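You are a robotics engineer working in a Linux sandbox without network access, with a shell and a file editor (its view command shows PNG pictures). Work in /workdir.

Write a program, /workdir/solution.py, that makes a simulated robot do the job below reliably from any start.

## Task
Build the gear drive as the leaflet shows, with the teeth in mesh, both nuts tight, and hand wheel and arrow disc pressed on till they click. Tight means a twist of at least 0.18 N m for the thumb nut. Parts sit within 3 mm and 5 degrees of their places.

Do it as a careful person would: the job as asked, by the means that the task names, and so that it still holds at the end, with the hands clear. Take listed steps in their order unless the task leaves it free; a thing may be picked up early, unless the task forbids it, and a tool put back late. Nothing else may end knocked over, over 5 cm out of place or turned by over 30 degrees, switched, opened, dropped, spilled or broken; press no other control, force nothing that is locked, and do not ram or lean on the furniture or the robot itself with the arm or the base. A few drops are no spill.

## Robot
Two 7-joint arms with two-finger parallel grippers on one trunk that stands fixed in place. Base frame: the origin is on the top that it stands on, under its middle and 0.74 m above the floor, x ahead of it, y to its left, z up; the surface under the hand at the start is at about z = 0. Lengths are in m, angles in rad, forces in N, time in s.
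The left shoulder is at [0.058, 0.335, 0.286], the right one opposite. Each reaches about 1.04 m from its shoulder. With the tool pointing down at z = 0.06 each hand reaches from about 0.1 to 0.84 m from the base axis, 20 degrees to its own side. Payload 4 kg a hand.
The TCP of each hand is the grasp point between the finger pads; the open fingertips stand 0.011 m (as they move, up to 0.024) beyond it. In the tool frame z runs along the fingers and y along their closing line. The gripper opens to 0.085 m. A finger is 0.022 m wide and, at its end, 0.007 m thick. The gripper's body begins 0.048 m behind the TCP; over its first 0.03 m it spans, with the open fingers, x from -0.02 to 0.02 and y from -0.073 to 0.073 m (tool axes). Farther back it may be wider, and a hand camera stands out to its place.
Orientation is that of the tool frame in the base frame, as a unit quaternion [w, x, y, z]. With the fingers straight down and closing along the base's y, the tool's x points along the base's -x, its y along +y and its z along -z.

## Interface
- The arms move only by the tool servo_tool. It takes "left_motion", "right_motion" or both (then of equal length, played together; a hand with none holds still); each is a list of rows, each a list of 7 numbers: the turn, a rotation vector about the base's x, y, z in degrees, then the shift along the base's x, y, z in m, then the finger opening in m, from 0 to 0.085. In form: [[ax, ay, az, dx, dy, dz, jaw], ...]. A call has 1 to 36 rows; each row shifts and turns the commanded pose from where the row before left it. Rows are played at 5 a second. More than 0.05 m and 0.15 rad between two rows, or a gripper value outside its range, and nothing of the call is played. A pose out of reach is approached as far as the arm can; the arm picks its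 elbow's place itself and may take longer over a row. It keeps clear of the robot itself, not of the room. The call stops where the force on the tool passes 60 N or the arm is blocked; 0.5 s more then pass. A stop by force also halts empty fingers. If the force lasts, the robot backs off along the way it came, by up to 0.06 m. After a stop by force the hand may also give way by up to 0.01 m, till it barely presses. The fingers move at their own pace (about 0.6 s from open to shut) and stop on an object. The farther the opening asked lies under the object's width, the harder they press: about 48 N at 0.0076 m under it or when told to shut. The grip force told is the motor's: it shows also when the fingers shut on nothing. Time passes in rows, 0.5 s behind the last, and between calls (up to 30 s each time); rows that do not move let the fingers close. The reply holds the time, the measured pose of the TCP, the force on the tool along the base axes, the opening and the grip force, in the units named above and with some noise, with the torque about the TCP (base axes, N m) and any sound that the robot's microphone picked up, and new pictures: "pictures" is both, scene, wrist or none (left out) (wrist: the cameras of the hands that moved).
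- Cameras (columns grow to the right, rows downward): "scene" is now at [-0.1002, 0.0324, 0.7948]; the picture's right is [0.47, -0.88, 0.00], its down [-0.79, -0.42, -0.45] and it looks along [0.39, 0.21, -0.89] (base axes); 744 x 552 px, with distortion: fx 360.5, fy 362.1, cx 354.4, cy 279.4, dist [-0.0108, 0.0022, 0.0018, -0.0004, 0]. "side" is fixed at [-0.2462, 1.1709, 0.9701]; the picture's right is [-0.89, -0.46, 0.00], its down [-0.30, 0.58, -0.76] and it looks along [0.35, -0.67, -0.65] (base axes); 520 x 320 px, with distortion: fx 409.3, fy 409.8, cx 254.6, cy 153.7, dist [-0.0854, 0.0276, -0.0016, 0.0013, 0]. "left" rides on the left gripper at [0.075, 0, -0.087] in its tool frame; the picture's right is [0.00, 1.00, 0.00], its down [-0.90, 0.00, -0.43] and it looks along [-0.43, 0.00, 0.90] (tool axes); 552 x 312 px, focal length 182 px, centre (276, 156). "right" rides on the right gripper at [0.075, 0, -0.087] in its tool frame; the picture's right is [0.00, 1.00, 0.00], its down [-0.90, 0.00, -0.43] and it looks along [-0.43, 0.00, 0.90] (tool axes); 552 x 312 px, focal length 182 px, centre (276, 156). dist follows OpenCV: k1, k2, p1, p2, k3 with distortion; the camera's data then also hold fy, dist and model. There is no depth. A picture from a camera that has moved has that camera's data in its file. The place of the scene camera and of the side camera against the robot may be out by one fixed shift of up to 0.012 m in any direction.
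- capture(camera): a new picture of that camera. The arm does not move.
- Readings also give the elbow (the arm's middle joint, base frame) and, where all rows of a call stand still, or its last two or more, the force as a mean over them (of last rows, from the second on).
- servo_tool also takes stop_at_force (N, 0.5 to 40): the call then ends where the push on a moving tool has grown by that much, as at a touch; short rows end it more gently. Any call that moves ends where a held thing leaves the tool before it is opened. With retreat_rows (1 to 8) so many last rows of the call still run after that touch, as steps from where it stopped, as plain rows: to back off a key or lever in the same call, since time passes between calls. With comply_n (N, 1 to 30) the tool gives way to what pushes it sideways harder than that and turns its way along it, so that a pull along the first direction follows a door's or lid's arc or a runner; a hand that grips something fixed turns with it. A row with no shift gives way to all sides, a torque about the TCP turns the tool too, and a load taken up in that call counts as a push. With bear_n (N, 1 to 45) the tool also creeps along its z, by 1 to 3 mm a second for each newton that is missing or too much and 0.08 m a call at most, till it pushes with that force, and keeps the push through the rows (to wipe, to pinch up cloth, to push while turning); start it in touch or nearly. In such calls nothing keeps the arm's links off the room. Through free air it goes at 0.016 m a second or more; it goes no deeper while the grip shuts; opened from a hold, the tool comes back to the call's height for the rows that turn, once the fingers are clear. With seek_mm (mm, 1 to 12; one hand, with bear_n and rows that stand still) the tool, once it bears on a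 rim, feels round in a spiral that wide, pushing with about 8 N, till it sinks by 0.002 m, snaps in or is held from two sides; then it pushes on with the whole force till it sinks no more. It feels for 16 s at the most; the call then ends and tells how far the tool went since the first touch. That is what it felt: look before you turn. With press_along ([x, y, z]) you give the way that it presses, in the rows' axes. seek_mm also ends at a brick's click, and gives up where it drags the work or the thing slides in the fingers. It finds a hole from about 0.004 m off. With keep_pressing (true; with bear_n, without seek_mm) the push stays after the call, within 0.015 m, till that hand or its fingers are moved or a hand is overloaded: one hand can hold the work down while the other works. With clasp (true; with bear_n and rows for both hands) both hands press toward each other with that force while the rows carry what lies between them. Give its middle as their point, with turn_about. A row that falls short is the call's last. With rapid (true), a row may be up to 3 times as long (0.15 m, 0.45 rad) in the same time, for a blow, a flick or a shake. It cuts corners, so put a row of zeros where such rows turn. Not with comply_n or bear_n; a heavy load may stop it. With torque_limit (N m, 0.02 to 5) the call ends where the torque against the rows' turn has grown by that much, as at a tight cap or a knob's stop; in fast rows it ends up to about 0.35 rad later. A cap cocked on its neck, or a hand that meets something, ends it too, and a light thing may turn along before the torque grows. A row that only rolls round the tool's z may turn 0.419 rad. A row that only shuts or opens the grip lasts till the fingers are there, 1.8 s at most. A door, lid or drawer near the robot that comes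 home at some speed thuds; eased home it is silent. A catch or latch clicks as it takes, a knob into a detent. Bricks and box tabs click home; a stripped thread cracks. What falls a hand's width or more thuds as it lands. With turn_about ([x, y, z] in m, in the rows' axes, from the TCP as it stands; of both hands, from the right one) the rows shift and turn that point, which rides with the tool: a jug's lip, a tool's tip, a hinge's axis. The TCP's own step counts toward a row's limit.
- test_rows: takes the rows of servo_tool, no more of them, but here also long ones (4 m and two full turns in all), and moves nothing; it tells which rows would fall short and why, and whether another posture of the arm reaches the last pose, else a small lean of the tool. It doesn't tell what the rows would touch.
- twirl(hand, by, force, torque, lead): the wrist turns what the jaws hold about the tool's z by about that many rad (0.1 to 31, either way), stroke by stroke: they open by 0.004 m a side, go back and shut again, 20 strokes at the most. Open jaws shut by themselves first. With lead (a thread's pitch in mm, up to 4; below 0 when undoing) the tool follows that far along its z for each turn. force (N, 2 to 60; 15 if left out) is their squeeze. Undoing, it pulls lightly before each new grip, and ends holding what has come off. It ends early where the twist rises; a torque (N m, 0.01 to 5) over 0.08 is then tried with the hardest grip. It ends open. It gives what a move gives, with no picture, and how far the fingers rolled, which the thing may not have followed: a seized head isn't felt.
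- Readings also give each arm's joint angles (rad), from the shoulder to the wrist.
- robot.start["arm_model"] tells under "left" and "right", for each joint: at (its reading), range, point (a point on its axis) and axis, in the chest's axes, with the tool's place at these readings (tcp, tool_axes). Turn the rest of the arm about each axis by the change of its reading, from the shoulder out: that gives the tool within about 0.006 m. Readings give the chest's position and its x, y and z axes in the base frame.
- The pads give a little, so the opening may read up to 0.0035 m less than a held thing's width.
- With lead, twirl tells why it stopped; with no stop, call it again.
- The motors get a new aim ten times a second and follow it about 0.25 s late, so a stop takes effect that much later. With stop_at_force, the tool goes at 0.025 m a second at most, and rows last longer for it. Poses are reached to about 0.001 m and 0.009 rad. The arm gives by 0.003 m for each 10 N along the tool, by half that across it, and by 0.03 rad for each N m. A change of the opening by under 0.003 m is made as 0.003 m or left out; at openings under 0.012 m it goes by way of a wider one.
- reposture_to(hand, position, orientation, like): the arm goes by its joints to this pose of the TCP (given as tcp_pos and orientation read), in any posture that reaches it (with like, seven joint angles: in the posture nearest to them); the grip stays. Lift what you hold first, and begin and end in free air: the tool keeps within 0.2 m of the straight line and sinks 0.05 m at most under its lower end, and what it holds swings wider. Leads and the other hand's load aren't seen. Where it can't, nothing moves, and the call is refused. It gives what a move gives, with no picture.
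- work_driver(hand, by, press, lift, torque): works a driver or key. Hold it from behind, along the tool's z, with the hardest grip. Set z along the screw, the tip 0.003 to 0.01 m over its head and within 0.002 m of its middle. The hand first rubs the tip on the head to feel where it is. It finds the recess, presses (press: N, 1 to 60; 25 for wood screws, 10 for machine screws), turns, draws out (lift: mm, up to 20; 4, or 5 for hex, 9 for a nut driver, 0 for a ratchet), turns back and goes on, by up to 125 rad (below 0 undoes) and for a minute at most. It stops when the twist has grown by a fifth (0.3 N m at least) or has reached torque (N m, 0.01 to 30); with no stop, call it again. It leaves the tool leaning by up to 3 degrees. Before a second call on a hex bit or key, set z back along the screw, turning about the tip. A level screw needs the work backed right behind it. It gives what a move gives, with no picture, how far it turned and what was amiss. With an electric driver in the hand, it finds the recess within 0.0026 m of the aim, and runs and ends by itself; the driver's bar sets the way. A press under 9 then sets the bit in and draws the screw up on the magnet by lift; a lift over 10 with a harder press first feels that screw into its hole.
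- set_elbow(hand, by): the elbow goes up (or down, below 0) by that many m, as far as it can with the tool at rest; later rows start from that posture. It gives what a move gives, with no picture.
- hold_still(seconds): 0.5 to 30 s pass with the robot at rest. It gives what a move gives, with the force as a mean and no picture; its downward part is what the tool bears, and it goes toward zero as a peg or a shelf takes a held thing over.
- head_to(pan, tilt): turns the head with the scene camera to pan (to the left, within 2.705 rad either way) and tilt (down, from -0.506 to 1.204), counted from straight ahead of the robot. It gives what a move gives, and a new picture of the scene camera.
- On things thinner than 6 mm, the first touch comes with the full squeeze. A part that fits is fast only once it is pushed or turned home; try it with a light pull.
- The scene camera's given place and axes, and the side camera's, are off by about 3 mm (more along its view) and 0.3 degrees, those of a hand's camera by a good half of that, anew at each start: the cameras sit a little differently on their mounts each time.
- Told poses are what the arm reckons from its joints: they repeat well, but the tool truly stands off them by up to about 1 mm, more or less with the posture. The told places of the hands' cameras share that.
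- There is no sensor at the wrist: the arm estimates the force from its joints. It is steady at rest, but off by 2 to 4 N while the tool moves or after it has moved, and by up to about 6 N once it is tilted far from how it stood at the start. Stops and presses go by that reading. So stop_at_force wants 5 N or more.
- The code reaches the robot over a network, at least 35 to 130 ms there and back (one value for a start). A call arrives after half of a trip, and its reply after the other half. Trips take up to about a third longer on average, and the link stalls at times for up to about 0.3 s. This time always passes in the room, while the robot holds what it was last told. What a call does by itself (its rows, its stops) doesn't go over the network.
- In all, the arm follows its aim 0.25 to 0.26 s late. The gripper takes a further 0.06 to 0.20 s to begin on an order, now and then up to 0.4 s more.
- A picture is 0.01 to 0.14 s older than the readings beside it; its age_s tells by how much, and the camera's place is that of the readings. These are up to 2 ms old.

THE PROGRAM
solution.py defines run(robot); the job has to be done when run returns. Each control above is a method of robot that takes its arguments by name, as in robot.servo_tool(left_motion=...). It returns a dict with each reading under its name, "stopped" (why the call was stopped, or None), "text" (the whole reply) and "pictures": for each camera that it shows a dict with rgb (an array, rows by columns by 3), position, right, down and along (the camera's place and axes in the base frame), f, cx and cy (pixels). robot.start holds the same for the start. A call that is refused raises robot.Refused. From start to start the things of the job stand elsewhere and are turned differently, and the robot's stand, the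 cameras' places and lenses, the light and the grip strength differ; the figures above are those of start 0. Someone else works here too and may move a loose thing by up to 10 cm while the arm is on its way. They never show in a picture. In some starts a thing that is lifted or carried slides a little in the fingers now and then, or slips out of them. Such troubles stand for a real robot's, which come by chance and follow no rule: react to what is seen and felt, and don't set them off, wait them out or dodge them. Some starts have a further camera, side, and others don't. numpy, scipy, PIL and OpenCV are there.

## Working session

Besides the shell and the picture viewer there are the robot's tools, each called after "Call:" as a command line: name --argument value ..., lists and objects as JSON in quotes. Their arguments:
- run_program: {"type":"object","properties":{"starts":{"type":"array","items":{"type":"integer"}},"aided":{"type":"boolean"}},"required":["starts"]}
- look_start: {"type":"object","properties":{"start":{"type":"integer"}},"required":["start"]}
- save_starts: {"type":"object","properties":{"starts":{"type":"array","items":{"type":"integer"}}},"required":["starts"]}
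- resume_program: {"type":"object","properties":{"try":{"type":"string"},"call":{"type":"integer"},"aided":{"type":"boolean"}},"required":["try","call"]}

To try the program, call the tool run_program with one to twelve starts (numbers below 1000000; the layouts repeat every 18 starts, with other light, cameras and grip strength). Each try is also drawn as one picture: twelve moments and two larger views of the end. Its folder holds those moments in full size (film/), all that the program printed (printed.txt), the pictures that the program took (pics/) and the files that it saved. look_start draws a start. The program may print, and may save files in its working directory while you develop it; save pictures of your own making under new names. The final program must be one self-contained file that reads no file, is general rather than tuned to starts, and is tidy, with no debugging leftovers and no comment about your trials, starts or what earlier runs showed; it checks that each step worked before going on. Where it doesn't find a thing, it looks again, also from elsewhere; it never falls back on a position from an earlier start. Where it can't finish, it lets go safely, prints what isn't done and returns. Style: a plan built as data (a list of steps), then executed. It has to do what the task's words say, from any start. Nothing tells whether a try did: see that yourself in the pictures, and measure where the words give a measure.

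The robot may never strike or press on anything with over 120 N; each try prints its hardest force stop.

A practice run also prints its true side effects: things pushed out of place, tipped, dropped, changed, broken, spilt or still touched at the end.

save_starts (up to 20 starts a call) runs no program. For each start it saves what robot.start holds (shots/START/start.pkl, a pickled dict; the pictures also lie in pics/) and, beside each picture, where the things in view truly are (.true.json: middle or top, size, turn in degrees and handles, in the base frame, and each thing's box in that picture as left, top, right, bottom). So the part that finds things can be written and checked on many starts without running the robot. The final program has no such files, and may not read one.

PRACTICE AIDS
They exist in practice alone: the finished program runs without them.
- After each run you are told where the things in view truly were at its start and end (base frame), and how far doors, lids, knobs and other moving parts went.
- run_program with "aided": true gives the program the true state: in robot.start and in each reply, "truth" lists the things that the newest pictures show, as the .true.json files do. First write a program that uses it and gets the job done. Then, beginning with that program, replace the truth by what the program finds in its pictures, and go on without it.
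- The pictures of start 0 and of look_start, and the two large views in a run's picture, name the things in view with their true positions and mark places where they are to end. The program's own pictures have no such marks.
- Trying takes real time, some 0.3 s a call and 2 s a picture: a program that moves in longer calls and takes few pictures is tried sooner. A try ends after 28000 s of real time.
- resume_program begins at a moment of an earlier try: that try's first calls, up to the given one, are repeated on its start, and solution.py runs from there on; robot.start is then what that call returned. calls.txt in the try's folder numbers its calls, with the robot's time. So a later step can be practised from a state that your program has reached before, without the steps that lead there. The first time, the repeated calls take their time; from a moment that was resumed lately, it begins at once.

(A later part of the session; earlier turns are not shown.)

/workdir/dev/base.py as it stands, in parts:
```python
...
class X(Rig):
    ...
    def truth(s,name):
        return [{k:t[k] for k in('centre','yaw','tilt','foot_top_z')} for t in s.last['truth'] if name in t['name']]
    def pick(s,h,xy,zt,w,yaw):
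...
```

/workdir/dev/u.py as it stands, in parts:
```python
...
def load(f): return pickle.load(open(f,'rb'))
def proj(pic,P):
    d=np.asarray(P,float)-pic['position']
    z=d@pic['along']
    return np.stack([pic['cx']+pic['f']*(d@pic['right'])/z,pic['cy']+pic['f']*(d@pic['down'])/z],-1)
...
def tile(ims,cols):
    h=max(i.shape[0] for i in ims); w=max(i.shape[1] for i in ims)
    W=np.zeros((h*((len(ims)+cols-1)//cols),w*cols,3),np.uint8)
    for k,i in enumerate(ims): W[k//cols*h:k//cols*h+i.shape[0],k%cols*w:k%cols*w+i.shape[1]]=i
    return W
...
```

View /workdir/tmp/m.png

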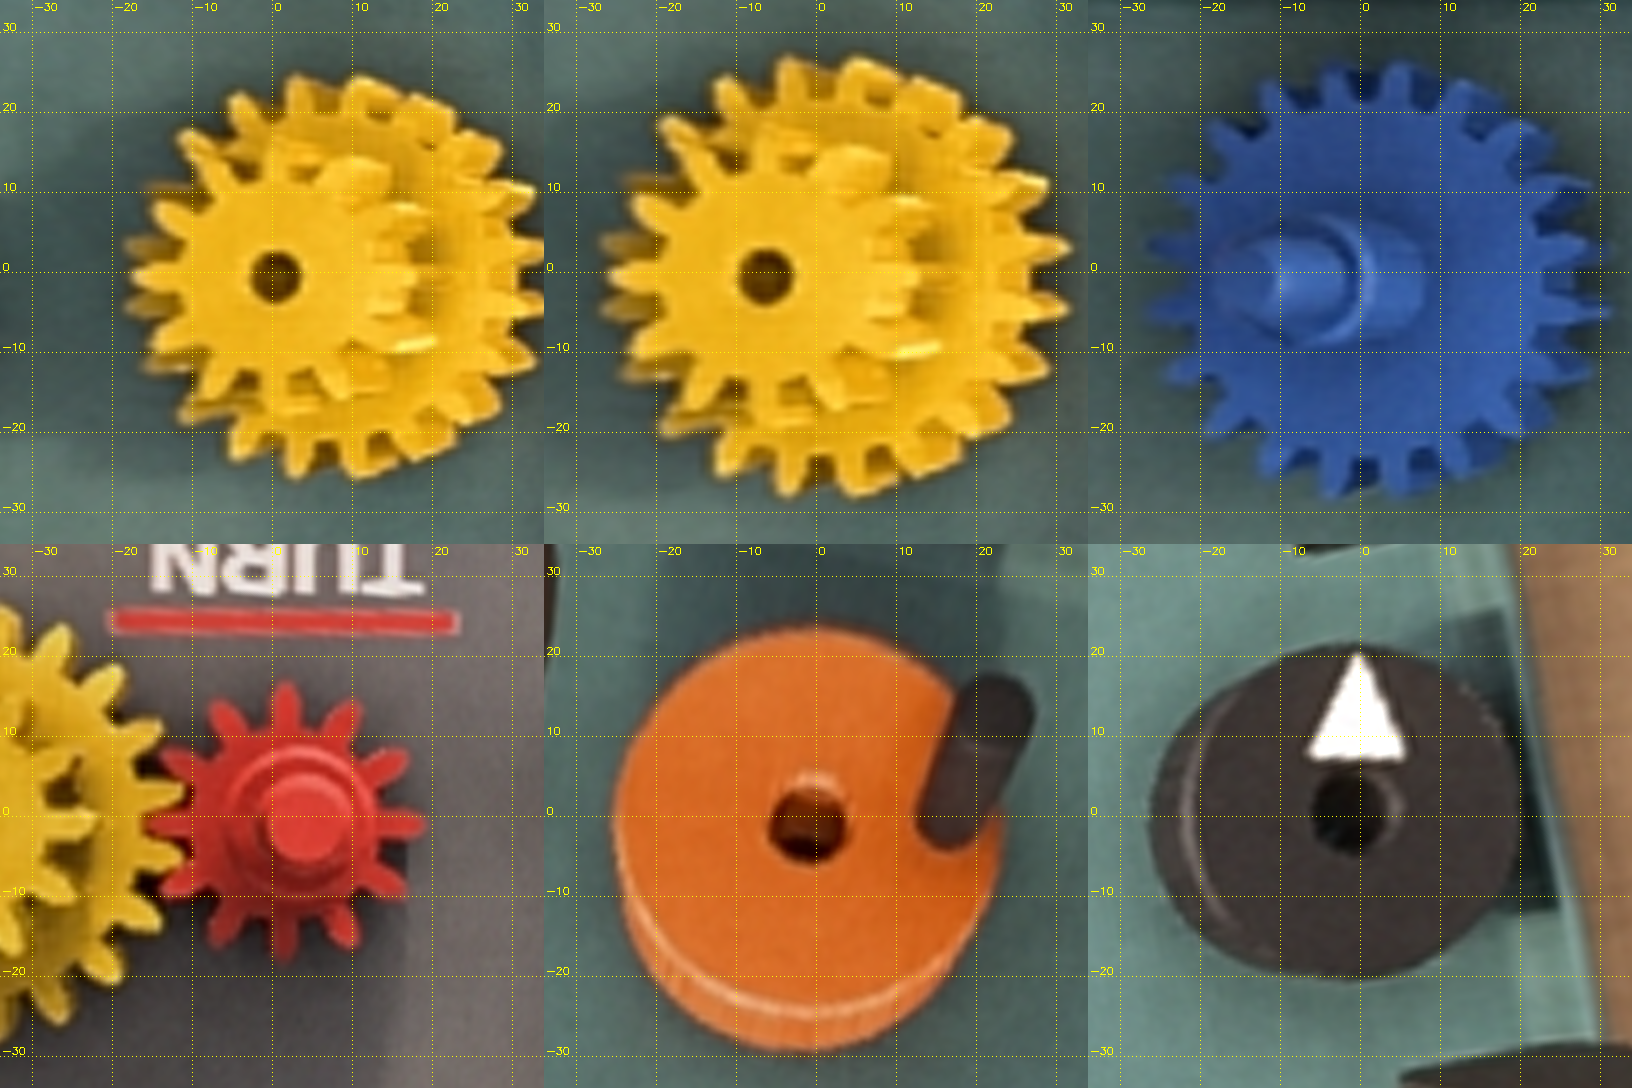

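```bash
mkdir -p /workdir/dev/src && cd /workdir/dev/src && cat > 10_head.py <<'E'
"""Builds the gear drive of the leaflet: PLAN lists the steps and Job carries them out.

Lengths are in metres and angles in radians, except in the tables of the kit (millimetres).
A frame is a 4 x 4 matrix. A tool pose is (x, y, z, yaw, tilt): the fingers close across the
heading `yaw` and point down, swung toward that heading by `tilt`.
"""
import itertools
from dataclasses import dataclass

import cv2
import numpy as np
from scipy.spatial.transform import Rotation

MM = 0.001
DEG = np.pi / 180
TURN = 2 * np.pi


class Setback(Exception):
    """An attempt at a step did not work; the step may be tried again."""


# ---------------------------------------------------------------- geometry

def wrap(angle, period=TURN):
    return (angle + period / 2) % period - period / 2


def length(vectors):
    return np.linalg.norm(vectors, axis=-1)


def unit(vectors):
    return vectors / (length(vectors)[..., None] + 1e-12)


def frame(x=0.0, y=0.0, z=0.0, yaw=0.0, pitch=0.0):
    """The frame at a point, turned about z and then about its own y. Takes arrays too."""
    x, y, z, yaw, pitch = np.broadcast_arrays(x, y, z, yaw, pitch)
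    cy, sy, cp, sp, o = np.cos(yaw), np.sin(yaw), np.cos(pitch), np.sin(pitch), 0.0 * x
    cells = [cy * cp, -sy, cy * sp, x, sy * cp, cy, sy * sp, y, -sp, o, cp, z, o, o, o, o + 1]
    return np.stack(cells, -1).reshape(x.shape + (4, 4))


def carry(frames, points):
    """Points given in a frame (or in each of many), told in the frame outside."""
    turned = np.asarray(points, float) @ np.swapaxes(frames[..., :3, :3], -1, -2)
    return turned + (frames[:3, 3] if frames.ndim == 2 else frames[..., None, :3, 3])


def within(outer, inner):
    """The frame `inner` as seen from the frame `outer`."""
    return np.linalg.inv(outer) @ inner


def yaw_of(place):
    return np.arctan2(place[1, 0] - place[0, 1], place[0, 0] + place[1, 1])


def lean_of(place):
    return np.arccos(np.clip(place[2, 2], -1, 1))


# ---------------------------------------------------------------- the kit

class Prism:
    """An upright prism over an outline; a clockwise outline is a hole, a flat one a marking."""

    def __init__(self, outline, low, high, radius=0.0):
        self.outline = np.array(outline, float) * MM
        self.low, self.high, self.radius = low * MM, high * MM, radius * MM
        self.solid = high > low and cv2.contourArea(np.float32(outline), True) > 0

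    def samples(self):
        """Points along the outline and the normals there, away from the material."""
        points, normals = [], []
        for a, b in zip(self.outline, np.roll(self.outline, -1, 0)):
            count = max(1, round(np.sqrt(length(b - a) / MM) * 3 - 3))
            for share in (np.arange(count) + 1) / (count + 1):
                points.append(a + share * (b - a))
                normals.append(unit(np.array([b[1] - a[1], a[0] - b[0]])))
        return np.array(points), np.array(normals)


def cylinder(radius, low, high, x=0.0, way=1):
    angles = way * np.linspace(0, TURN, 4 * round(4 + radius / 2), endpoint=False)
    return Prism(np.c_[x + radius * np.cos(angles), radius * np.sin(angles)], low, high, radius)


def hole(radius, low, high, x=0.0):
    return cylinder(radius, low, high, x, way=-1)


def box(x0, x1, y0, y1, low, high):
    return Prism([(x0, y0), (x1, y0), (x1, y1), (x0, y1)], low, high)


def toothed(teeth, low, high):
    """A gear wheel. On its x axis the small one has a tooth and the large one a gap."""
    flank = [(-3.0, 1.9), (0.0, 1.6), (2.2, 0.6)]
    tooth = np.array([1.25 * teeth + r - 1j * w for r, w in flank]
                     + [1.25 * teeth + r + 1j * w for r, w in flank[::-1]])
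    angles = (np.arange(teeth) + (0.5 if teeth == LARGE else 0)) * TURN / teeth
    outline = (np.exp(1j * angles)[:, None] * tooth).ravel()
    return Prism(np.c_[outline.real, outline.imag], low, high)


class Shape:
    """A part made of prisms, its origin in the middle of its foot."""

    CELL = 0.25 * MM

    def __init__(self, name, colour, prisms, width=0, tips=(0, 0), symmetry=0):
        self.name, self.colour, self.prisms = name, colour, prisms
        self.width = width * MM                # where the fingers take it
        self.tips = np.array(tips) * MM        # lowest and highest place for the fingertips
        self.symmetry = symmetry * DEG         # the turn after which it looks alike; 0 if round
        self.height = max(prism.high for prism in prisms)
        self.radius = max(length(prism.outline).max() for prism in prisms)
        self.relief = np.zeros((2 * int(self.radius / self.CELL) + 9,) * 2, np.float32)
        rims = []
        for prism in prisms:
            cells = np.int32(np.round(prism.outline / self.CELL)) + len(self.relief) // 2
            cv2.fillPoly(self.relief, [cells], prism.high if prism.solid else prism.low)
            points, normals = prism.samples()
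            one = np.ones(len(points))
            for z, other in sorted({(prism.low, prism.high), (prism.high, prism.low)}):
                rims.append(np.c_[points, z * one, normals, 0 * one, (other - z) * one])
        self.rims = np.vstack(rims)

    def contains(self, points):
        cells = np.round(points[..., :2] / self.CELL).astype(int) + len(self.relief) // 2
        cells = cells.clip(0, len(self.relief) - 1)
        return (points[..., 2] > 0) & (points[..., 2] < self.relief[cells[..., 1], cells[..., 0]])

    def edges(self, eye, focal):
        """The edge points that a camera at `eye` can make out, and the edges' directions there."""
        points, normals, wall = self.rims[:, :3], self.rims[:, 3:6], self.rims[:, 6]
        facing = (unit(eye - points) * normals).sum(1)
        wall_pixels = np.abs(wall) * facing * focal / length(eye - points)
        keep = np.where(wall > 0, facing > 0, (wall_pixels <= 0) | (wall_pixels > 3.5))
        points, normals = points[keep], normals[keep]
        ways = np.cross([0, 0, 1], normals)
        for prism in self.prisms:
            centre = prism.outline.mean(0)
            away = eye[:2] - centre
            if prism.solid and prism.radius and length(away) > prism.radius + 0.2 * abs(eye[2]):
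                heights = np.arange(prism.low + 1.5 * MM, prism.high - MM, 2 * MM)
                for side in (-1, 1):
                    angle = np.arctan2(away[1], away[0]) + side * np.arccos(prism.radius / length(away))
                    out = np.tile([np.cos(angle), np.sin(angle), 0], (len(heights), 1))
                    points = np.vstack([points, np.c_[centre + prism.radius * out[:, :2], heights]])
                    normals = np.vstack([normals, out])
                    ways = np.vstack([ways, 0 * out + [0, 0, 1]])
        steps = np.arange(1, 60, 1.5)[:, None, None] * MM
        hidden = self.contains(points + 0.5 * MM * normals + steps * unit(eye - points)).any(0)
        return points[~hidden], ways[~hidden]

    def faces(self, place):
        """The faces of the part standing at `place`: together they cover its silhouette."""
        for prism in self.prisms:
            if prism.solid:
                one = np.ones(len(prism.outline))
                low, high = (carry(place, np.c_[prism.outline, z * one]) for z in (prism.low, prism.high))
                yield np.stack([low, high])
                yield np.stack([low, high, np.roll(high, 1, 0), np.roll(low, 1, 0)], 1)


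SMALL, LARGE = 12, 20
SHAFTS = {-60: 35.5, -20: 52, 20: 52, 60: 45.5}    # place along the bed: height
POSTS = (-110, 110)

BED = Shape("bed", "grey", [box(-130, 130, -45, 45, 0, 10)]
            + [box(x - 23, x + 23, -29, -25.5, 10, 10) for x in (-60, 60)]
            + [cylinder(8, 10, 12, x) for x in SHAFTS]
            + [cylinder(3, 12, top, x) for x, top in SHAFTS.items()]
            + [cylinder(8, 10, 43, x) for x in POSTS]
            + [cylinder(3, 43, 61, x) for x in POSTS], symmetry=360)
SHORT = Shape("short spacer", "white", [cylinder(9, 0, 10), hole(3.5, 0, 10)], 18, (1.5, 5))
TALL = Shape("tall spacer", "black", [cylinder(9, 0, 20), hole(3.5, 0, 20)], 18, (4, 14))
RED = Shape("red pinion", "red", [toothed(SMALL, 0, 9), cylinder(7.5, 9, 40), cylinder(5, 40, 49)],
            15, (17, 25), 30)
YELLOW, GREEN = (Shape(colour + " double gear", colour,
                       [toothed(LARGE, 0, 9), toothed(SMALL, 9, 19), hole(3.3, 0, 19)], 54, (1.5, 4), 90)
                 for colour in ("yellow", "green"))
BLUE = Shape("blue gear", "blue", [toothed(LARGE, 0, 9), cylinder(7.5, 9, 20), cylinder(5, 20, 29)],
             54, (1.5, 4), 18)
BAR = Shape("bridge bar", "white", [box(-123, 123, -13, 13, 0, 6)]
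            + [hole(3.65, 0, 6, x) for x in (-110, -20, 20, 110)]
            + [hole(8, 0, 6, x) for x in (-60, 60)], 26, (-0.5, 1), 180)
NUT = Shape("thumb nut", "black", [cylinder(13, 0, 15), hole(3.5, 0, 15)], 26, (4, 10))
WHEEL = Shape("hand wheel", "orange", [cylinder(24, 0, 12), hole(5, 0, 12), cylinder(4, 12, 30, 17)],
              48, (2, 7), 360)
DISC = Shape("arrow disc", "black",
             [cylinder(21, 0, 12), hole(5, 0, 12), Prism([(-6, 7), (6, 7), (0, 20)], 12, 12)],
             42, (2, 7), 360)


E
cat > 30_vision.py <<'E'
# ---------------------------------------------------------------- seeing

# Hues as log(red / green) and log(blue / green), both counted from those of the wooden top.
HUES = [("wood", 0.0, 0.0), ("wood", 0.12, -0.16), ("grey", -0.21, 0.29), ("tray", -0.49, 0.29),
        ("cloth", -0.95, 0.32), ("blue", -0.71, 0.84), ("green", -0.9, -0.25), ("red", 0.85, 0.16),
        ("yellow", 0.0, -0.85), ("orange", 0.45, -0.5)]
COLOURS = [name for name, _, _ in HUES] + ["white", "black"]


class Patch:
    """A square grid of cells, level, round a point."""

    def __init__(self, centre, reach, cell):
        self.centre, self.cell, self.half = np.array(centre[:2], float), cell, int(round(reach / cell))
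        steps = np.arange(-self.half, self.half + 1) * cell
        self.xy = np.stack(np.meshgrid(steps, steps), -1) + self.centre

    def cells(self, points):
        return (points[..., :2] - self.centre) / self.cell + self.half

    def read(self, layer, points):
        cells = np.round(self.cells(points)).astype(int).clip(0, 2 * self.half)
        return layer[cells[..., 1], cells[..., 0]]

    def grow(self, mask, by):
        """The mask widened by a length, or narrowed if that is below 0."""
        if by < 0:
            return ~self.grow(~mask, -by)
        return self.distance(mask) <= by + 1e-6

    def distance(self, mask):
        return cv2.distanceTransform(np.uint8(~mask), cv2.DIST_L2, 5) * self.cell


def paint(size, shape, place, project):
    """The mask that a part covers under a projection."""
    mask = np.zeros(size[:2], np.uint8)
    for faces in shape.faces(place):
        for face in np.int32(project(faces).clip(-2000, 4000) * 16):
            cv2.fillPoly(mask, [face], 1, shift=4)
    return mask > 0


class View:
    """A picture with its camera, and the colour that each pixel shows."""

    def __init__(self, picture, shift=0.0):
        self.eye = np.array(picture["position"], float) + shift
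        self.axes = np.array([picture["right"], picture["down"], picture["along"]], float)
        self.focal = np.array([picture["f"], picture.get("fy", picture["f"])])
        self.centre = np.array([picture["cx"], picture["cy"]]) - 0.5
        self.dist = picture.get("dist", np.zeros(5))
        self.rgb = cv2.GaussianBlur(np.float32(picture["rgb"]), (0, 0), 0.6)
        self.hidden = np.zeros(self.rgb.shape[:2], bool)
        self.colours = self.classify()

    def classify(self):
        light = np.log(self.rgb + 10)
        tone = np.dstack([light[..., 0] - light[..., 1], light[..., 2] - light[..., 1], light.mean(2)])
        wood = cv2.inRange(tone, (0.08, -0.6, 4.1), (0.45, -0.15, 5.5)) > 0
        tone -= np.median(tone[wood], 0) if wood.any() else (0.25, -0.33, 5.0)
        colours = np.argmin([(tone[..., 0] - u) ** 2 + (tone[..., 1] - v) ** 2 for _, u, v in HUES], 0)
        grey = colours == COLOURS.index("grey")
        colours[grey & (tone[..., 2] > 0.2)] = COLOURS.index("white")
        colours[grey & (tone[..., 2] < -0.55)] = COLOURS.index("black")
        return colours

    def shows(self, *names):
        return np.array([name in names for name in COLOURS])[self.colours] & ~self.hidden

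    def project(self, points):
        local = (points - self.eye) @ self.axes.T
        x, y = np.moveaxis(local[..., :2] / np.maximum(local[..., 2:], 0.01), -1, 0).clip(-4, 4)
        k1, k2, p1, p2, k3 = self.dist
        r2 = x * x + y * y
        radial = 1 + r2 * (k1 + r2 * (k2 + r2 * k3))
        bent = [x * radial + 2 * p1 * x * y + p2 * (r2 + 2 * x * x),
                y * radial + 2 * p2 * x * y + p1 * (r2 + 2 * y * y)]
        return np.stack(bent, -1) * self.focal + self.centre

    def read(self, layer, points):
        """A layer of the picture at a table of points; 0 outside the picture."""
        return cv2.remap(np.float32(layer), np.float32(self.project(points)), None, cv2.INTER_LINEAR)

    def flatten(self, layer, patch, z):
        """A layer of the picture laid on the level plane at height z."""
        return self.read(layer, np.dstack([patch.xy, np.full(patch.xy.shape[:2], z)]))

    def shadow(self, shape, place, patch, z):
        """What a part covers of the level plane at height z."""
        def onto_plane(points):
            rays = points - self.eye
            return patch.cells(self.eye + rays * (z - self.eye[2]) / rays[..., 2:])
        return paint(patch.xy.shape, shape, place, onto_plane)

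    def covered(self, things):
        """The pixels that the gripper or any of the (shape, place) pairs hide, with a margin."""
        mask = self.hidden.copy()
        mask[[0, -1]] = mask[:, [0, -1]] = True
        for shape, place in things:
            mask |= paint(mask.shape, shape, place, self.project)
        return cv2.dilate(np.uint8(mask), np.ones((5, 5), np.uint8)) > 0

    def nearest_edges(self, pixels, normals, reach):
        """How far along each normal the picture has an edge, in pixels, and how plain it is (0 to 1)."""
        steps = np.arange(-reach - 0.75, reach + 0.8, 0.25)
        lines = np.float32(pixels[:, None] + steps[:, None] * normals[:, None])
        profile = cv2.remap(self.rgb, lines, None, cv2.INTER_CUBIC, borderMode=cv2.BORDER_REPLICATE)
        slope = length(profile[:, 4:] - profile[:, :-4])
        before, here, after, steps = slope[:, :-2], slope[:, 1:-1], slope[:, 2:], steps[3:-3]
        peaks = np.where((here >= before) & (here > after), here, 0)
        best = np.arange(len(pixels)), np.argmax(peaks * np.exp(-(steps / reach) ** 2), 1)
        bend = np.maximum(2 * here[best] - before[best] - after[best], 1e-6)
        offsets = steps[best[1]] + 0.125 * np.clip((after[best] - before[best]) / bend, -1, 1)
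        return offsets, np.clip((peaks[best] - 3) / 20, 0, 1)


def fit(shape, views, start, freedom, others=(), reaches=(4, 3, 2, 1.5)):
    """Moves a shape from `start` till its edges lie on those of the pictures.

    `freedom` tells how far it is likely to be off along and about the axes of `start`; `others`
    are things that may hide it. Returns its frame and the share of its edges that were seen.
    """
    place, moved, freedom = start.copy(), np.zeros(6), np.array(freedom, float)
    open_pixels = [np.float32(~view.covered(others)) for view in views]
    for reach in reaches:
        found = []
        for view, is_open in zip(views, open_pixels):
            points, ways = shape.edges(carry(np.linalg.inv(place), view.eye), view.focal[0])
            points, ways = carry(place, points), ways @ place[:3, :3].T
            seen = view.read(is_open, points[None])[0] > 0.9
            if seen.sum() < 6:
                continue
            points, ways = points[seen], ways[seen]
            pixels = view.project(points)
            normals = unit(view.project(points + 1e-4 * ways) - pixels)[:, ::-1] * [1, -1]
            axes = start[:3, :3].T
            motions = [*axes, *(np.cross(axis, points - place[:3, 3]) for axis in axes)]
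            rates = [((view.project(points + 1e-5 * motion) - pixels) * normals).sum(1) / 1e-5
                     for motion in motions]
            found.append(np.column_stack([*rates, *view.nearest_edges(pixels, normals, reach)]))
        if not found:
            return start, 0.0
        found = np.vstack(found)
        rates, offsets, plain, step = found[:, :6] * freedom, found[:, 6], found[:, 7], np.zeros(6)
        for tolerance in np.geomspace(reach / 2, 0.4, 5):
            weighted = rates.T * plain / (1 + ((offsets - rates @ step) / tolerance) ** 2)
            step = np.linalg.solve(weighted @ rates + np.eye(6), weighted @ offsets - moved)
        moved += step
        shift, turn = (step * freedom).reshape(2, 3) @ start[:3, :3].T
        place[:3, 3] += shift
        place[:3, :3] = Rotation.from_rotvec(turn).as_matrix() @ place[:3, :3]
    return place, float(np.mean(plain * np.exp(-((offsets - rates @ step) / 0.7) ** 2)))


E
cat > ../fing.py <<'E'
def fingertip(width):
    """How far the fingertips stand beyond the TCP at an opening."""
    return np.sqrt(0.0571 ** 2 - (width / 2 - 0.0049) ** 2) - 0.0327
def gripper_blocks(width):
    tip, y = fingertip(width), width / 2
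    pad = [(0.011, y + 0.0012, tip), (0.011, y + 0.008, tip), (0.011, y + 0.0012, tip - 0.038), (0.011, y + 0.016, tip - 0.03)]
    link = [(0.0135, y + 0.006, tip - 0.038), (0.0135, y + 0.028, tip - 0.034), (0.0195, y + 0.003, tip - 0.046),(0.0195, 0.008, -0.08), (0.0135, 0.075, -0.075)]
    palm = [(0.02, -0.04, -0.048), (0.02, 0.04, -0.048), (0.04, -0.04, -0.075), (0.04, 0.04, -0.075)]
    return [np.array([(sx * a, sy * b, c) for a, b, c in block for sx in (-1, 1)]) for block in (pad, link, palm) for sy in (-1, 1)]
E
cd /workdir && cat > tmp/a.py <<'E'
import sys; sys.path.insert(0,'dev')
from u import load,tile
for f in ['src/10_head','src/30_vision','fing']: exec(open(f'dev/{f}.py').read())
def tool(l,p):
    h=min(('left','right'),key=lambda h:length(np.array(l[h+'_tcp_pos'])-p['position']))
    T=np.eye(4); T[:3,3]=l[h+'_tcp_pos']; T[:3,:3]=Rotation.from_quat(np.roll(l[h+'_orientation'],-1)).as_matrix(); return h,T
ims=[]
for f in ['006_start14/s00look','006_start14/s01held','006_start14/s03near','006_start14/s04held']:
    p,l=load(f'runs/{f}.pkl'); v=View(p); h,T=tool(l,p)
    print(carry(np.linalg.inv(T),v.eye).round(5),(v.axes@T[:3,:3]).round(4).tolist(),l[h+'_width'])
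    im=cv2.resize(np.uint8(255*(p['rgb'][...,::-1]/255)**0.6),None,fx=3,fy=3,interpolation=cv2.INTER_CUBIC)
    for b in gripper_blocks(l[h+'_width']):
        cv2.polylines(im,[cv2.convexHull(np.int32((v.project(carry(T,b))+0.5)*3))],True,(0,255,0),1)
    ims.append(im[450:,100:1100])
cv2.imwrite('tmp/m.png',tile(ims,2))
E
python tmp/a.py
```

```text
[ 0.07528  0.00087 -0.08745] [[-0.0019, 1.0, 0.0008], [-0.9027, -0.0014, -0.4302], [-0.4302, -0.0015, 0.9027]] 0.0343
[ 0.07541  0.00075 -0.08736] [[-0.0008, 1.0001, 0.0003], [-0.9022, -0.0006, -0.4314], [-0.4314, -0.0006, 0.9022]] 0.0175
[ 0.07582  0.00023 -0.08729] [[-0.0019, 1.0, -0.0], [-0.9023, -0.0017, -0.431], [-0.4311, -0.0008, 0.9023]] 0.0698
[ 0.07539  0.00072 -0.08747] [[-0.0019, 1.0001, 0.0013], [-0.9027, -0.0012, -0.4303], [-0.4304, -0.002, 0.9027]] 0.0534
```

View /workdir/tmp/m.png

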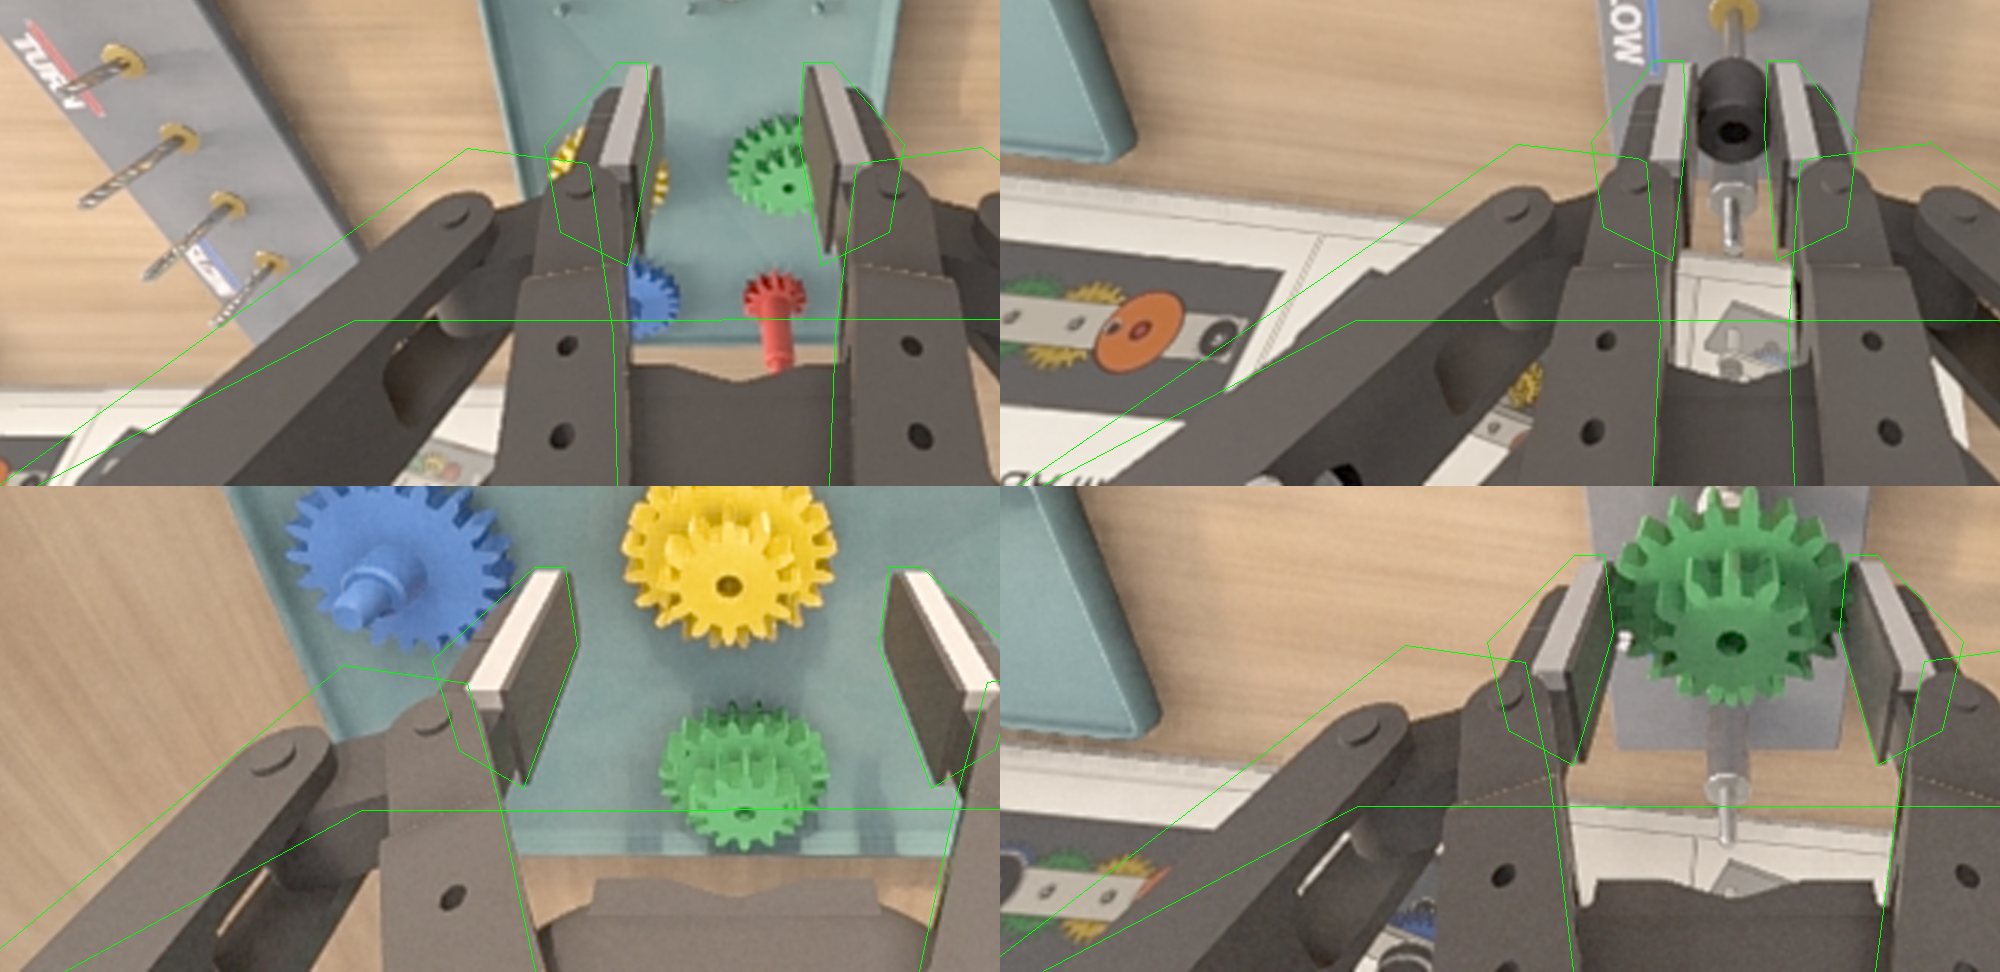

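```bash
cd /workdir/dev/src && cat >> 30_vision.py <<'E'
LEVEL = (5 * MM, 5 * MM, 0, 0, 0, 0.2)
UPRIGHT = (5 * MM, 5 * MM, 5 * MM, 0, 0, 0.2)
ANYHOW = (5 * MM, 5 * MM, 5 * MM, 0.2, 0.2, 0.2)


def fit_any_spin(shape, views, start, freedom, others=()):
    """The best fit of a part whose turn about its own axis is not known."""
    step = 20 * DEG if shape.symmetry > np.pi else 4.5 * DEG
    spins = [0] if shape in (BAR, BED) else np.arange(0, max(shape.symmetry, step), step)
    return max((fit(shape, views, start @ frame(yaw=spin), freedom, others) for spin in spins),
               key=lambda result: result[1])


def likeness(view, shape, patch, z, yaw):
    """For each cell: how much more the part's colour shows inside its outline than round it."""
    plane = z + shape.prisms[0].high
    small = Patch(patch.centre, shape.radius + shape.height + 0.01, patch.cell)
    body = view.shadow(shape, frame(*patch.centre, z, yaw), small, plane)
    ring = small.grow(body, 8 * MM) & ~small.grow(body, 2 * MM)

    def share(mask, *colours):
        layer = view.flatten(view.shows(*colours), patch, plane)
        return cv2.filter2D(layer, -1, np.float32(mask) / mask.sum(), borderType=cv2.BORDER_CONSTANT)

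    own = ("grey", "black") if shape is BED else (shape.colour,)
    ground = ("wood", "tray") if shape is BED else ("wood", "tray", "grey")
    inside = share(body, *own) / np.maximum(share(body, *COLOURS), 0.6)
    return (inside - share(ring, *own)) * (share(ring, *ground) > 0.3)


def spot(view, shape, centre, reach, z=0.003):
    """Where a part seems to stand, within reach of a point: (likeness, frame) pairs, best first."""
    patch = Patch(centre, reach + shape.radius + shape.height, (3 if shape in (BAR, BED) else 1) * MM)
    yaws = np.arange(0, np.pi, 2 * DEG) if shape in (BAR, BED) else [0.0]
    scores = np.array([likeness(view, shape, patch, z, yaw) for yaw in yaws])
    best, found = scores.max(0) * (np.abs(patch.xy - patch.centre).max(2) <= reach), []
    while best.max() > 0.35:
        cell = np.unravel_index(best.argmax(), best.shape)
        found.append((best[cell], frame(*patch.xy[cell], z, yaws[scores.argmax(0)[cell]])))
        best[length(patch.xy - patch.xy[cell]) < 1.5 * shape.radius] = 0
    return found


E
cd /workdir && cat > dev/fing.py <<'E'
def fingertip(width):
    """How far the fingertips stand beyond the TCP at an opening."""
    return np.sqrt(0.0571 ** 2 - (width / 2 - 0.0049) ** 2) - 0.0327
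def gripper_blocks(width):
    tip, y = fingertip(width), width / 2
    pad = [(0.011, y + 0.001, tip), (0.011, y + 0.008, tip), (0.011, y + 0.001, tip - 0.038), (0.011, y + 0.016, tip - 0.03)]
    link = [(0.0135, y + 0.006, tip - 0.038), (0.008, y + 0.029, tip - 0.036), (0.0195, y + 0.003, tip - 0.046),(0.0195, 0.008, -0.08), (0.008, 0.075, -0.075)]
    palm = [(0.014, 0, -0.048), (0.014, 0.04, -0.048), (0.04, 0, -0.08), (0.04, 0.04, -0.08)]
    return [np.array([(sx * a, sy * b, c) for a, b, c in block for sx in (-1, 1)]) for block in (pad, link, palm) for sy in (-1, 1)]
def tool(l,p):
    h=min(('left','right'),key=lambda h:length(np.array(l[h+'_tcp_pos'])-p['position']))
    T=np.eye(4); T[:3,3]=l[h+'_tcp_pos']; T[:3,:3]=Rotation.from_quat(np.roll(l[h+'_orientation'],-1)).as_matrix(); return h,T
def hview(f):
    p,l=load(f'/workdir/runs/{f}.pkl'); v=View(p); h,T=tool(l,p); m=np.zeros(v.hidden.shape,np.uint8)
    for b in gripper_blocks(l[h+'_width']): cv2.fillConvexPoly(m,cv2.convexHull(np.int32(v.project(carry(T,b)).round())),1)
    v.hidden=m>0; v.l=l; v.h=h; v.T=T; v.raw=p['rgb']; return v
def truth(l,n): return [frame(*t['centre'][:2],t['foot_top_z'][0],t['yaw']*DEG) for t in l['truth'] if n in t['name']]
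def overlay(v,shape,place,size=300,others=()):
    P,W=shape.edges(carry(np.linalg.inv(place),v.eye),v.focal[0]); P=carry(place,P); q=v.project(P)
    ok=v.read(~v.covered(others),P[None])[0]>0.9
    qq=q[ok] if ok.sum()>3 else q
    c=(qq.min(0)+qq.max(0))/2; r=(qq.max(0)-qq.min(0)).max()/2+10; s=size/2/r
    im=cv2.warpAffine(np.uint8(255*(v.raw[...,::-1]/255)**0.7),np.array([[s,0,size/2-s*c[0]],[0,s,size/2-s*c[1]]]),(size,size),flags=cv2.INTER_CUBIC)
    for a in q[ok]: cv2.circle(im,tuple(np.int32(((a-c)*s+size/2)*16)),14,(255,0,255),-1,cv2.LINE_AA,4)
    return im
E
cat > tmp/a.py <<'E'
import sys,time; sys.path.insert(0,'dev')
from u import load,tile
for f in ['src/10_head','src/30_vision','fing']: exec(open(f'dev/{f}.py').read())
np.set_printoptions(precision=1,suppress=True,linewidth=200)
ims=[]
for f,S in [('006_start14/s00',SHORT),('006_start14/s01',TALL),('006_start14/s02',RED),('006_start14/s03',YELLOW),('006_start14/s04',GREEN),('006_start14/s05',BLUE),('007_start14/s00',SHORT),('007_start14/s01',BAR),('007_start14/s02',NUT),('008_start14/s00',WHEEL),('008_start14/s01',DISC),('008_start14/s02',NUT)]:
    a,b=hview(f+'look'),hview(f+'near')
    t=min(truth(b.l,S.name),key=lambda t:length(t[:2,3]-b.T[:2,3]))
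    t0=time.time()
    c=spot(a,S,t[:2,3]+0.01,0.05,z=0.013 if S is BAR else 0.003); t1=time.time()
    p1,q1=fit_any_spin(S,[a],c[0][1],LEVEL); t2=time.time()
    p2,q2=fit(S,[a,b],p1,UPRIGHT)
    p3,q3=fit(S,[a,b],p2,ANYHOW)
    print(f'{S.name[:12]:12s}',a.h[0],[round(float(x[0]),2) for x in c],(c[0][1]-t)[:2,3]*1e3,f'{q1:.2f}',(p2-t)[:3,3]*1e3,f'{wrap(yaw_of(p2)-yaw_of(t),S.symmetry or 1e-9)/DEG:.1f} q{q2:.2f}',(p3-t)[:3,3]*1e3,f'lean {lean_of(p3)/DEG:.1f} q{q3:.2f} t {t1-t0:.2f} {t2-t1:.2f}')
    ims+=[overlay(a,S,p2),overlay(b,S,p2)]
cv2.imwrite('tmp/m.png',tile(ims,6))
E
python tmp/a.py
```

```text
short spacer r [0.68] [2. 2.] 0.80 [ 2.5  2.  -5.5] -0.0 q0.75 [ 3.1  1.8 -6.1] lean 2.4 q0.75 t 0.01 0.01
tall spacer  r [0.51] [-3.  2.] 0.49 [ 1.8  2.5 -5.8] 0.0 q0.75 [ 2.2  2.6 -5.6] lean 1.9 q0.78 t 0.01 0.01
red pinion   l [0.84] [-1. -1.] 0.66 [-0.6 -1.   0.1] -0.2 q0.64 [-0.6 -1.7  1.1] lean 1.8 q0.68 t 0.03 0.04
yellow doubl l [0.89] [ 0. -1.] 0.74 [-0.7 -2.   2.4] -0.1 q0.78 [-0.7 -2.   2.4] lean 0.0 q0.78 t 0.02 0.15
green double l [0.96] [-1.  1.] 0.72 [-1.  -0.8  1.1] -0.2 q0.68 [-1.  -0.9  1.2] lean 0.1 q0.68 t 0.02 0.15
blue gear    l [0.97] [0. 0.] 0.62 [-0.8 -1.5  1.6] -0.2 q0.64 [-0.8 -1.7  1.8] lean 0.3 q0.64 t 0.02 0.03
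short spacer r [0.64] [1. 2.] 0.61 [ 2.2  1.3 -4.5] -0.0 q0.73 [ 2.8  1.  -5.3] lean 1.9 q0.72 t 0.01 0.00
bridge bar   r [0.84] [ 4. -2.] 0.73 [ 0.  -2.6 -1.4] -0.2 q0.73 [-0.  -2.7 -1.2] lean 1.7 q0.73 t 0.73 0.01
thumb nut    l [0.81, 0.38] [-1.  0.] 0.69 [-0.5  0.6 -1.6] 0.0 q0.58 [-0.6 -0.1 -1.6] lean 3.3 q0.61 t 0.01 0.01Traceback (most recent call last):
  File "/workdir/tmp/a.py", line 11, in <module>
    p1,q1=fit_any_spin(S,[a],c[0][1],LEVEL); t2=time.time()
                             ~^^^
IndexError: list index out of range
```

View /workdir/tmp/m.png

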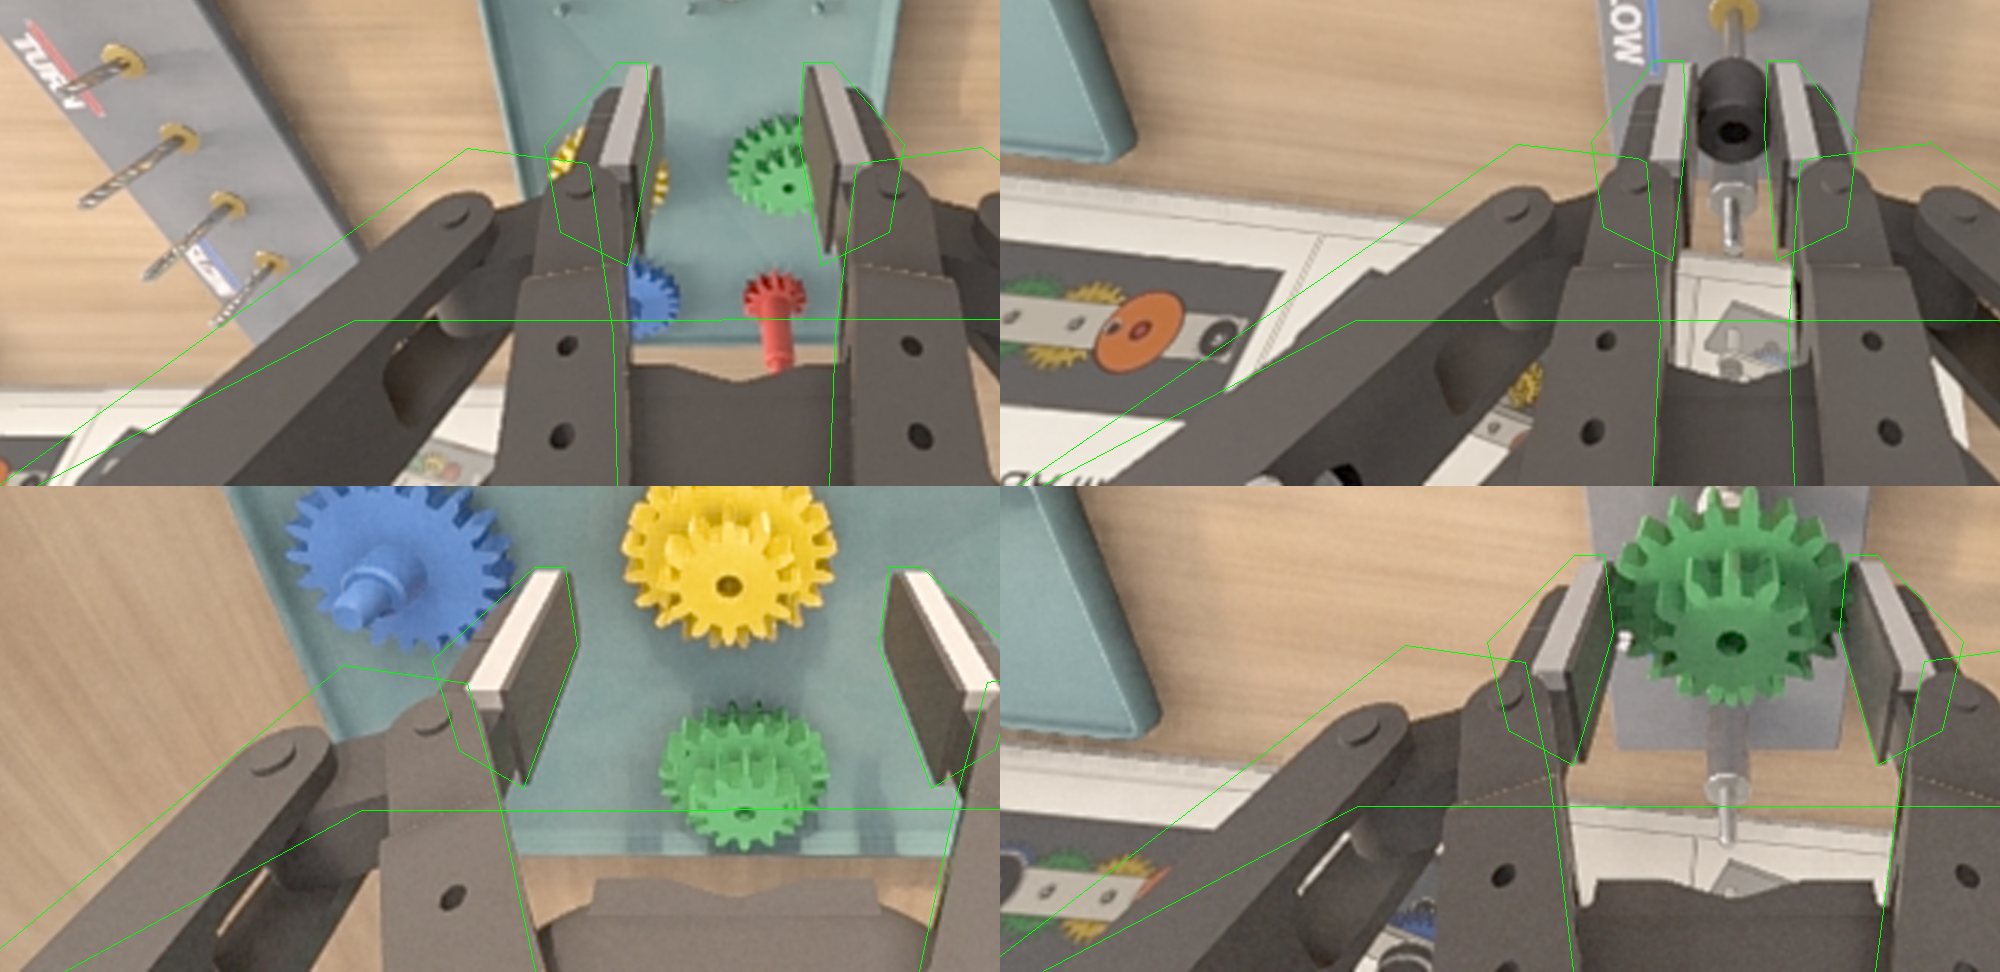

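```bash
cd /workdir && sed -i 's/    p1,q1=fit_any_spin/    c=c or [(0,t)]\n    p1,q1=fit_any_spin/' tmp/a.py && cat >> tmp/a.py <<'E'
PAL=dict(wood=(90,140,190),grey=(128,128,128),tray=(140,140,40),cloth=(255,255,0),blue=(255,0,0),green=(0,200,0),red=(0,0,255),yellow=(0,255,255),orange=(0,128,255),white=(255,255,255),black=(0,0,0))
ims=[]
for f in ['008_start14/s00look','006_start14/s01look']:
    v=hview(f); ims+=[v.raw[...,::-1],np.uint8([PAL[c] for c in COLOURS])[v.colours]]
cv2.imwrite('tmp/m2.png',tile(ims,2))
E
python tmp/a.py | tail -3
```

```text
hand wheel   l [0.0] [0. 0.] 0.81 [-0.7 -1.9  1.4] 2.1 q0.81 [-0.7 -1.9  1.4] lean 0.3 q0.81 t 0.02 0.11
arrow disc   l [0.8] [0. 1.] 0.72 [-0.8 -1.1  0.3] -2.1 q0.72 [-0.8 -0.8  0.1] lean 2.1 q0.76 t 0.01 0.09
thumb nut    l [0.67] [3. 1.] 0.54 [0.2 0.9 1.2] 0.0 q0.49 [0.1 0.8 3. ] lean 3.9 q0.51 t 0.01 0.01
```

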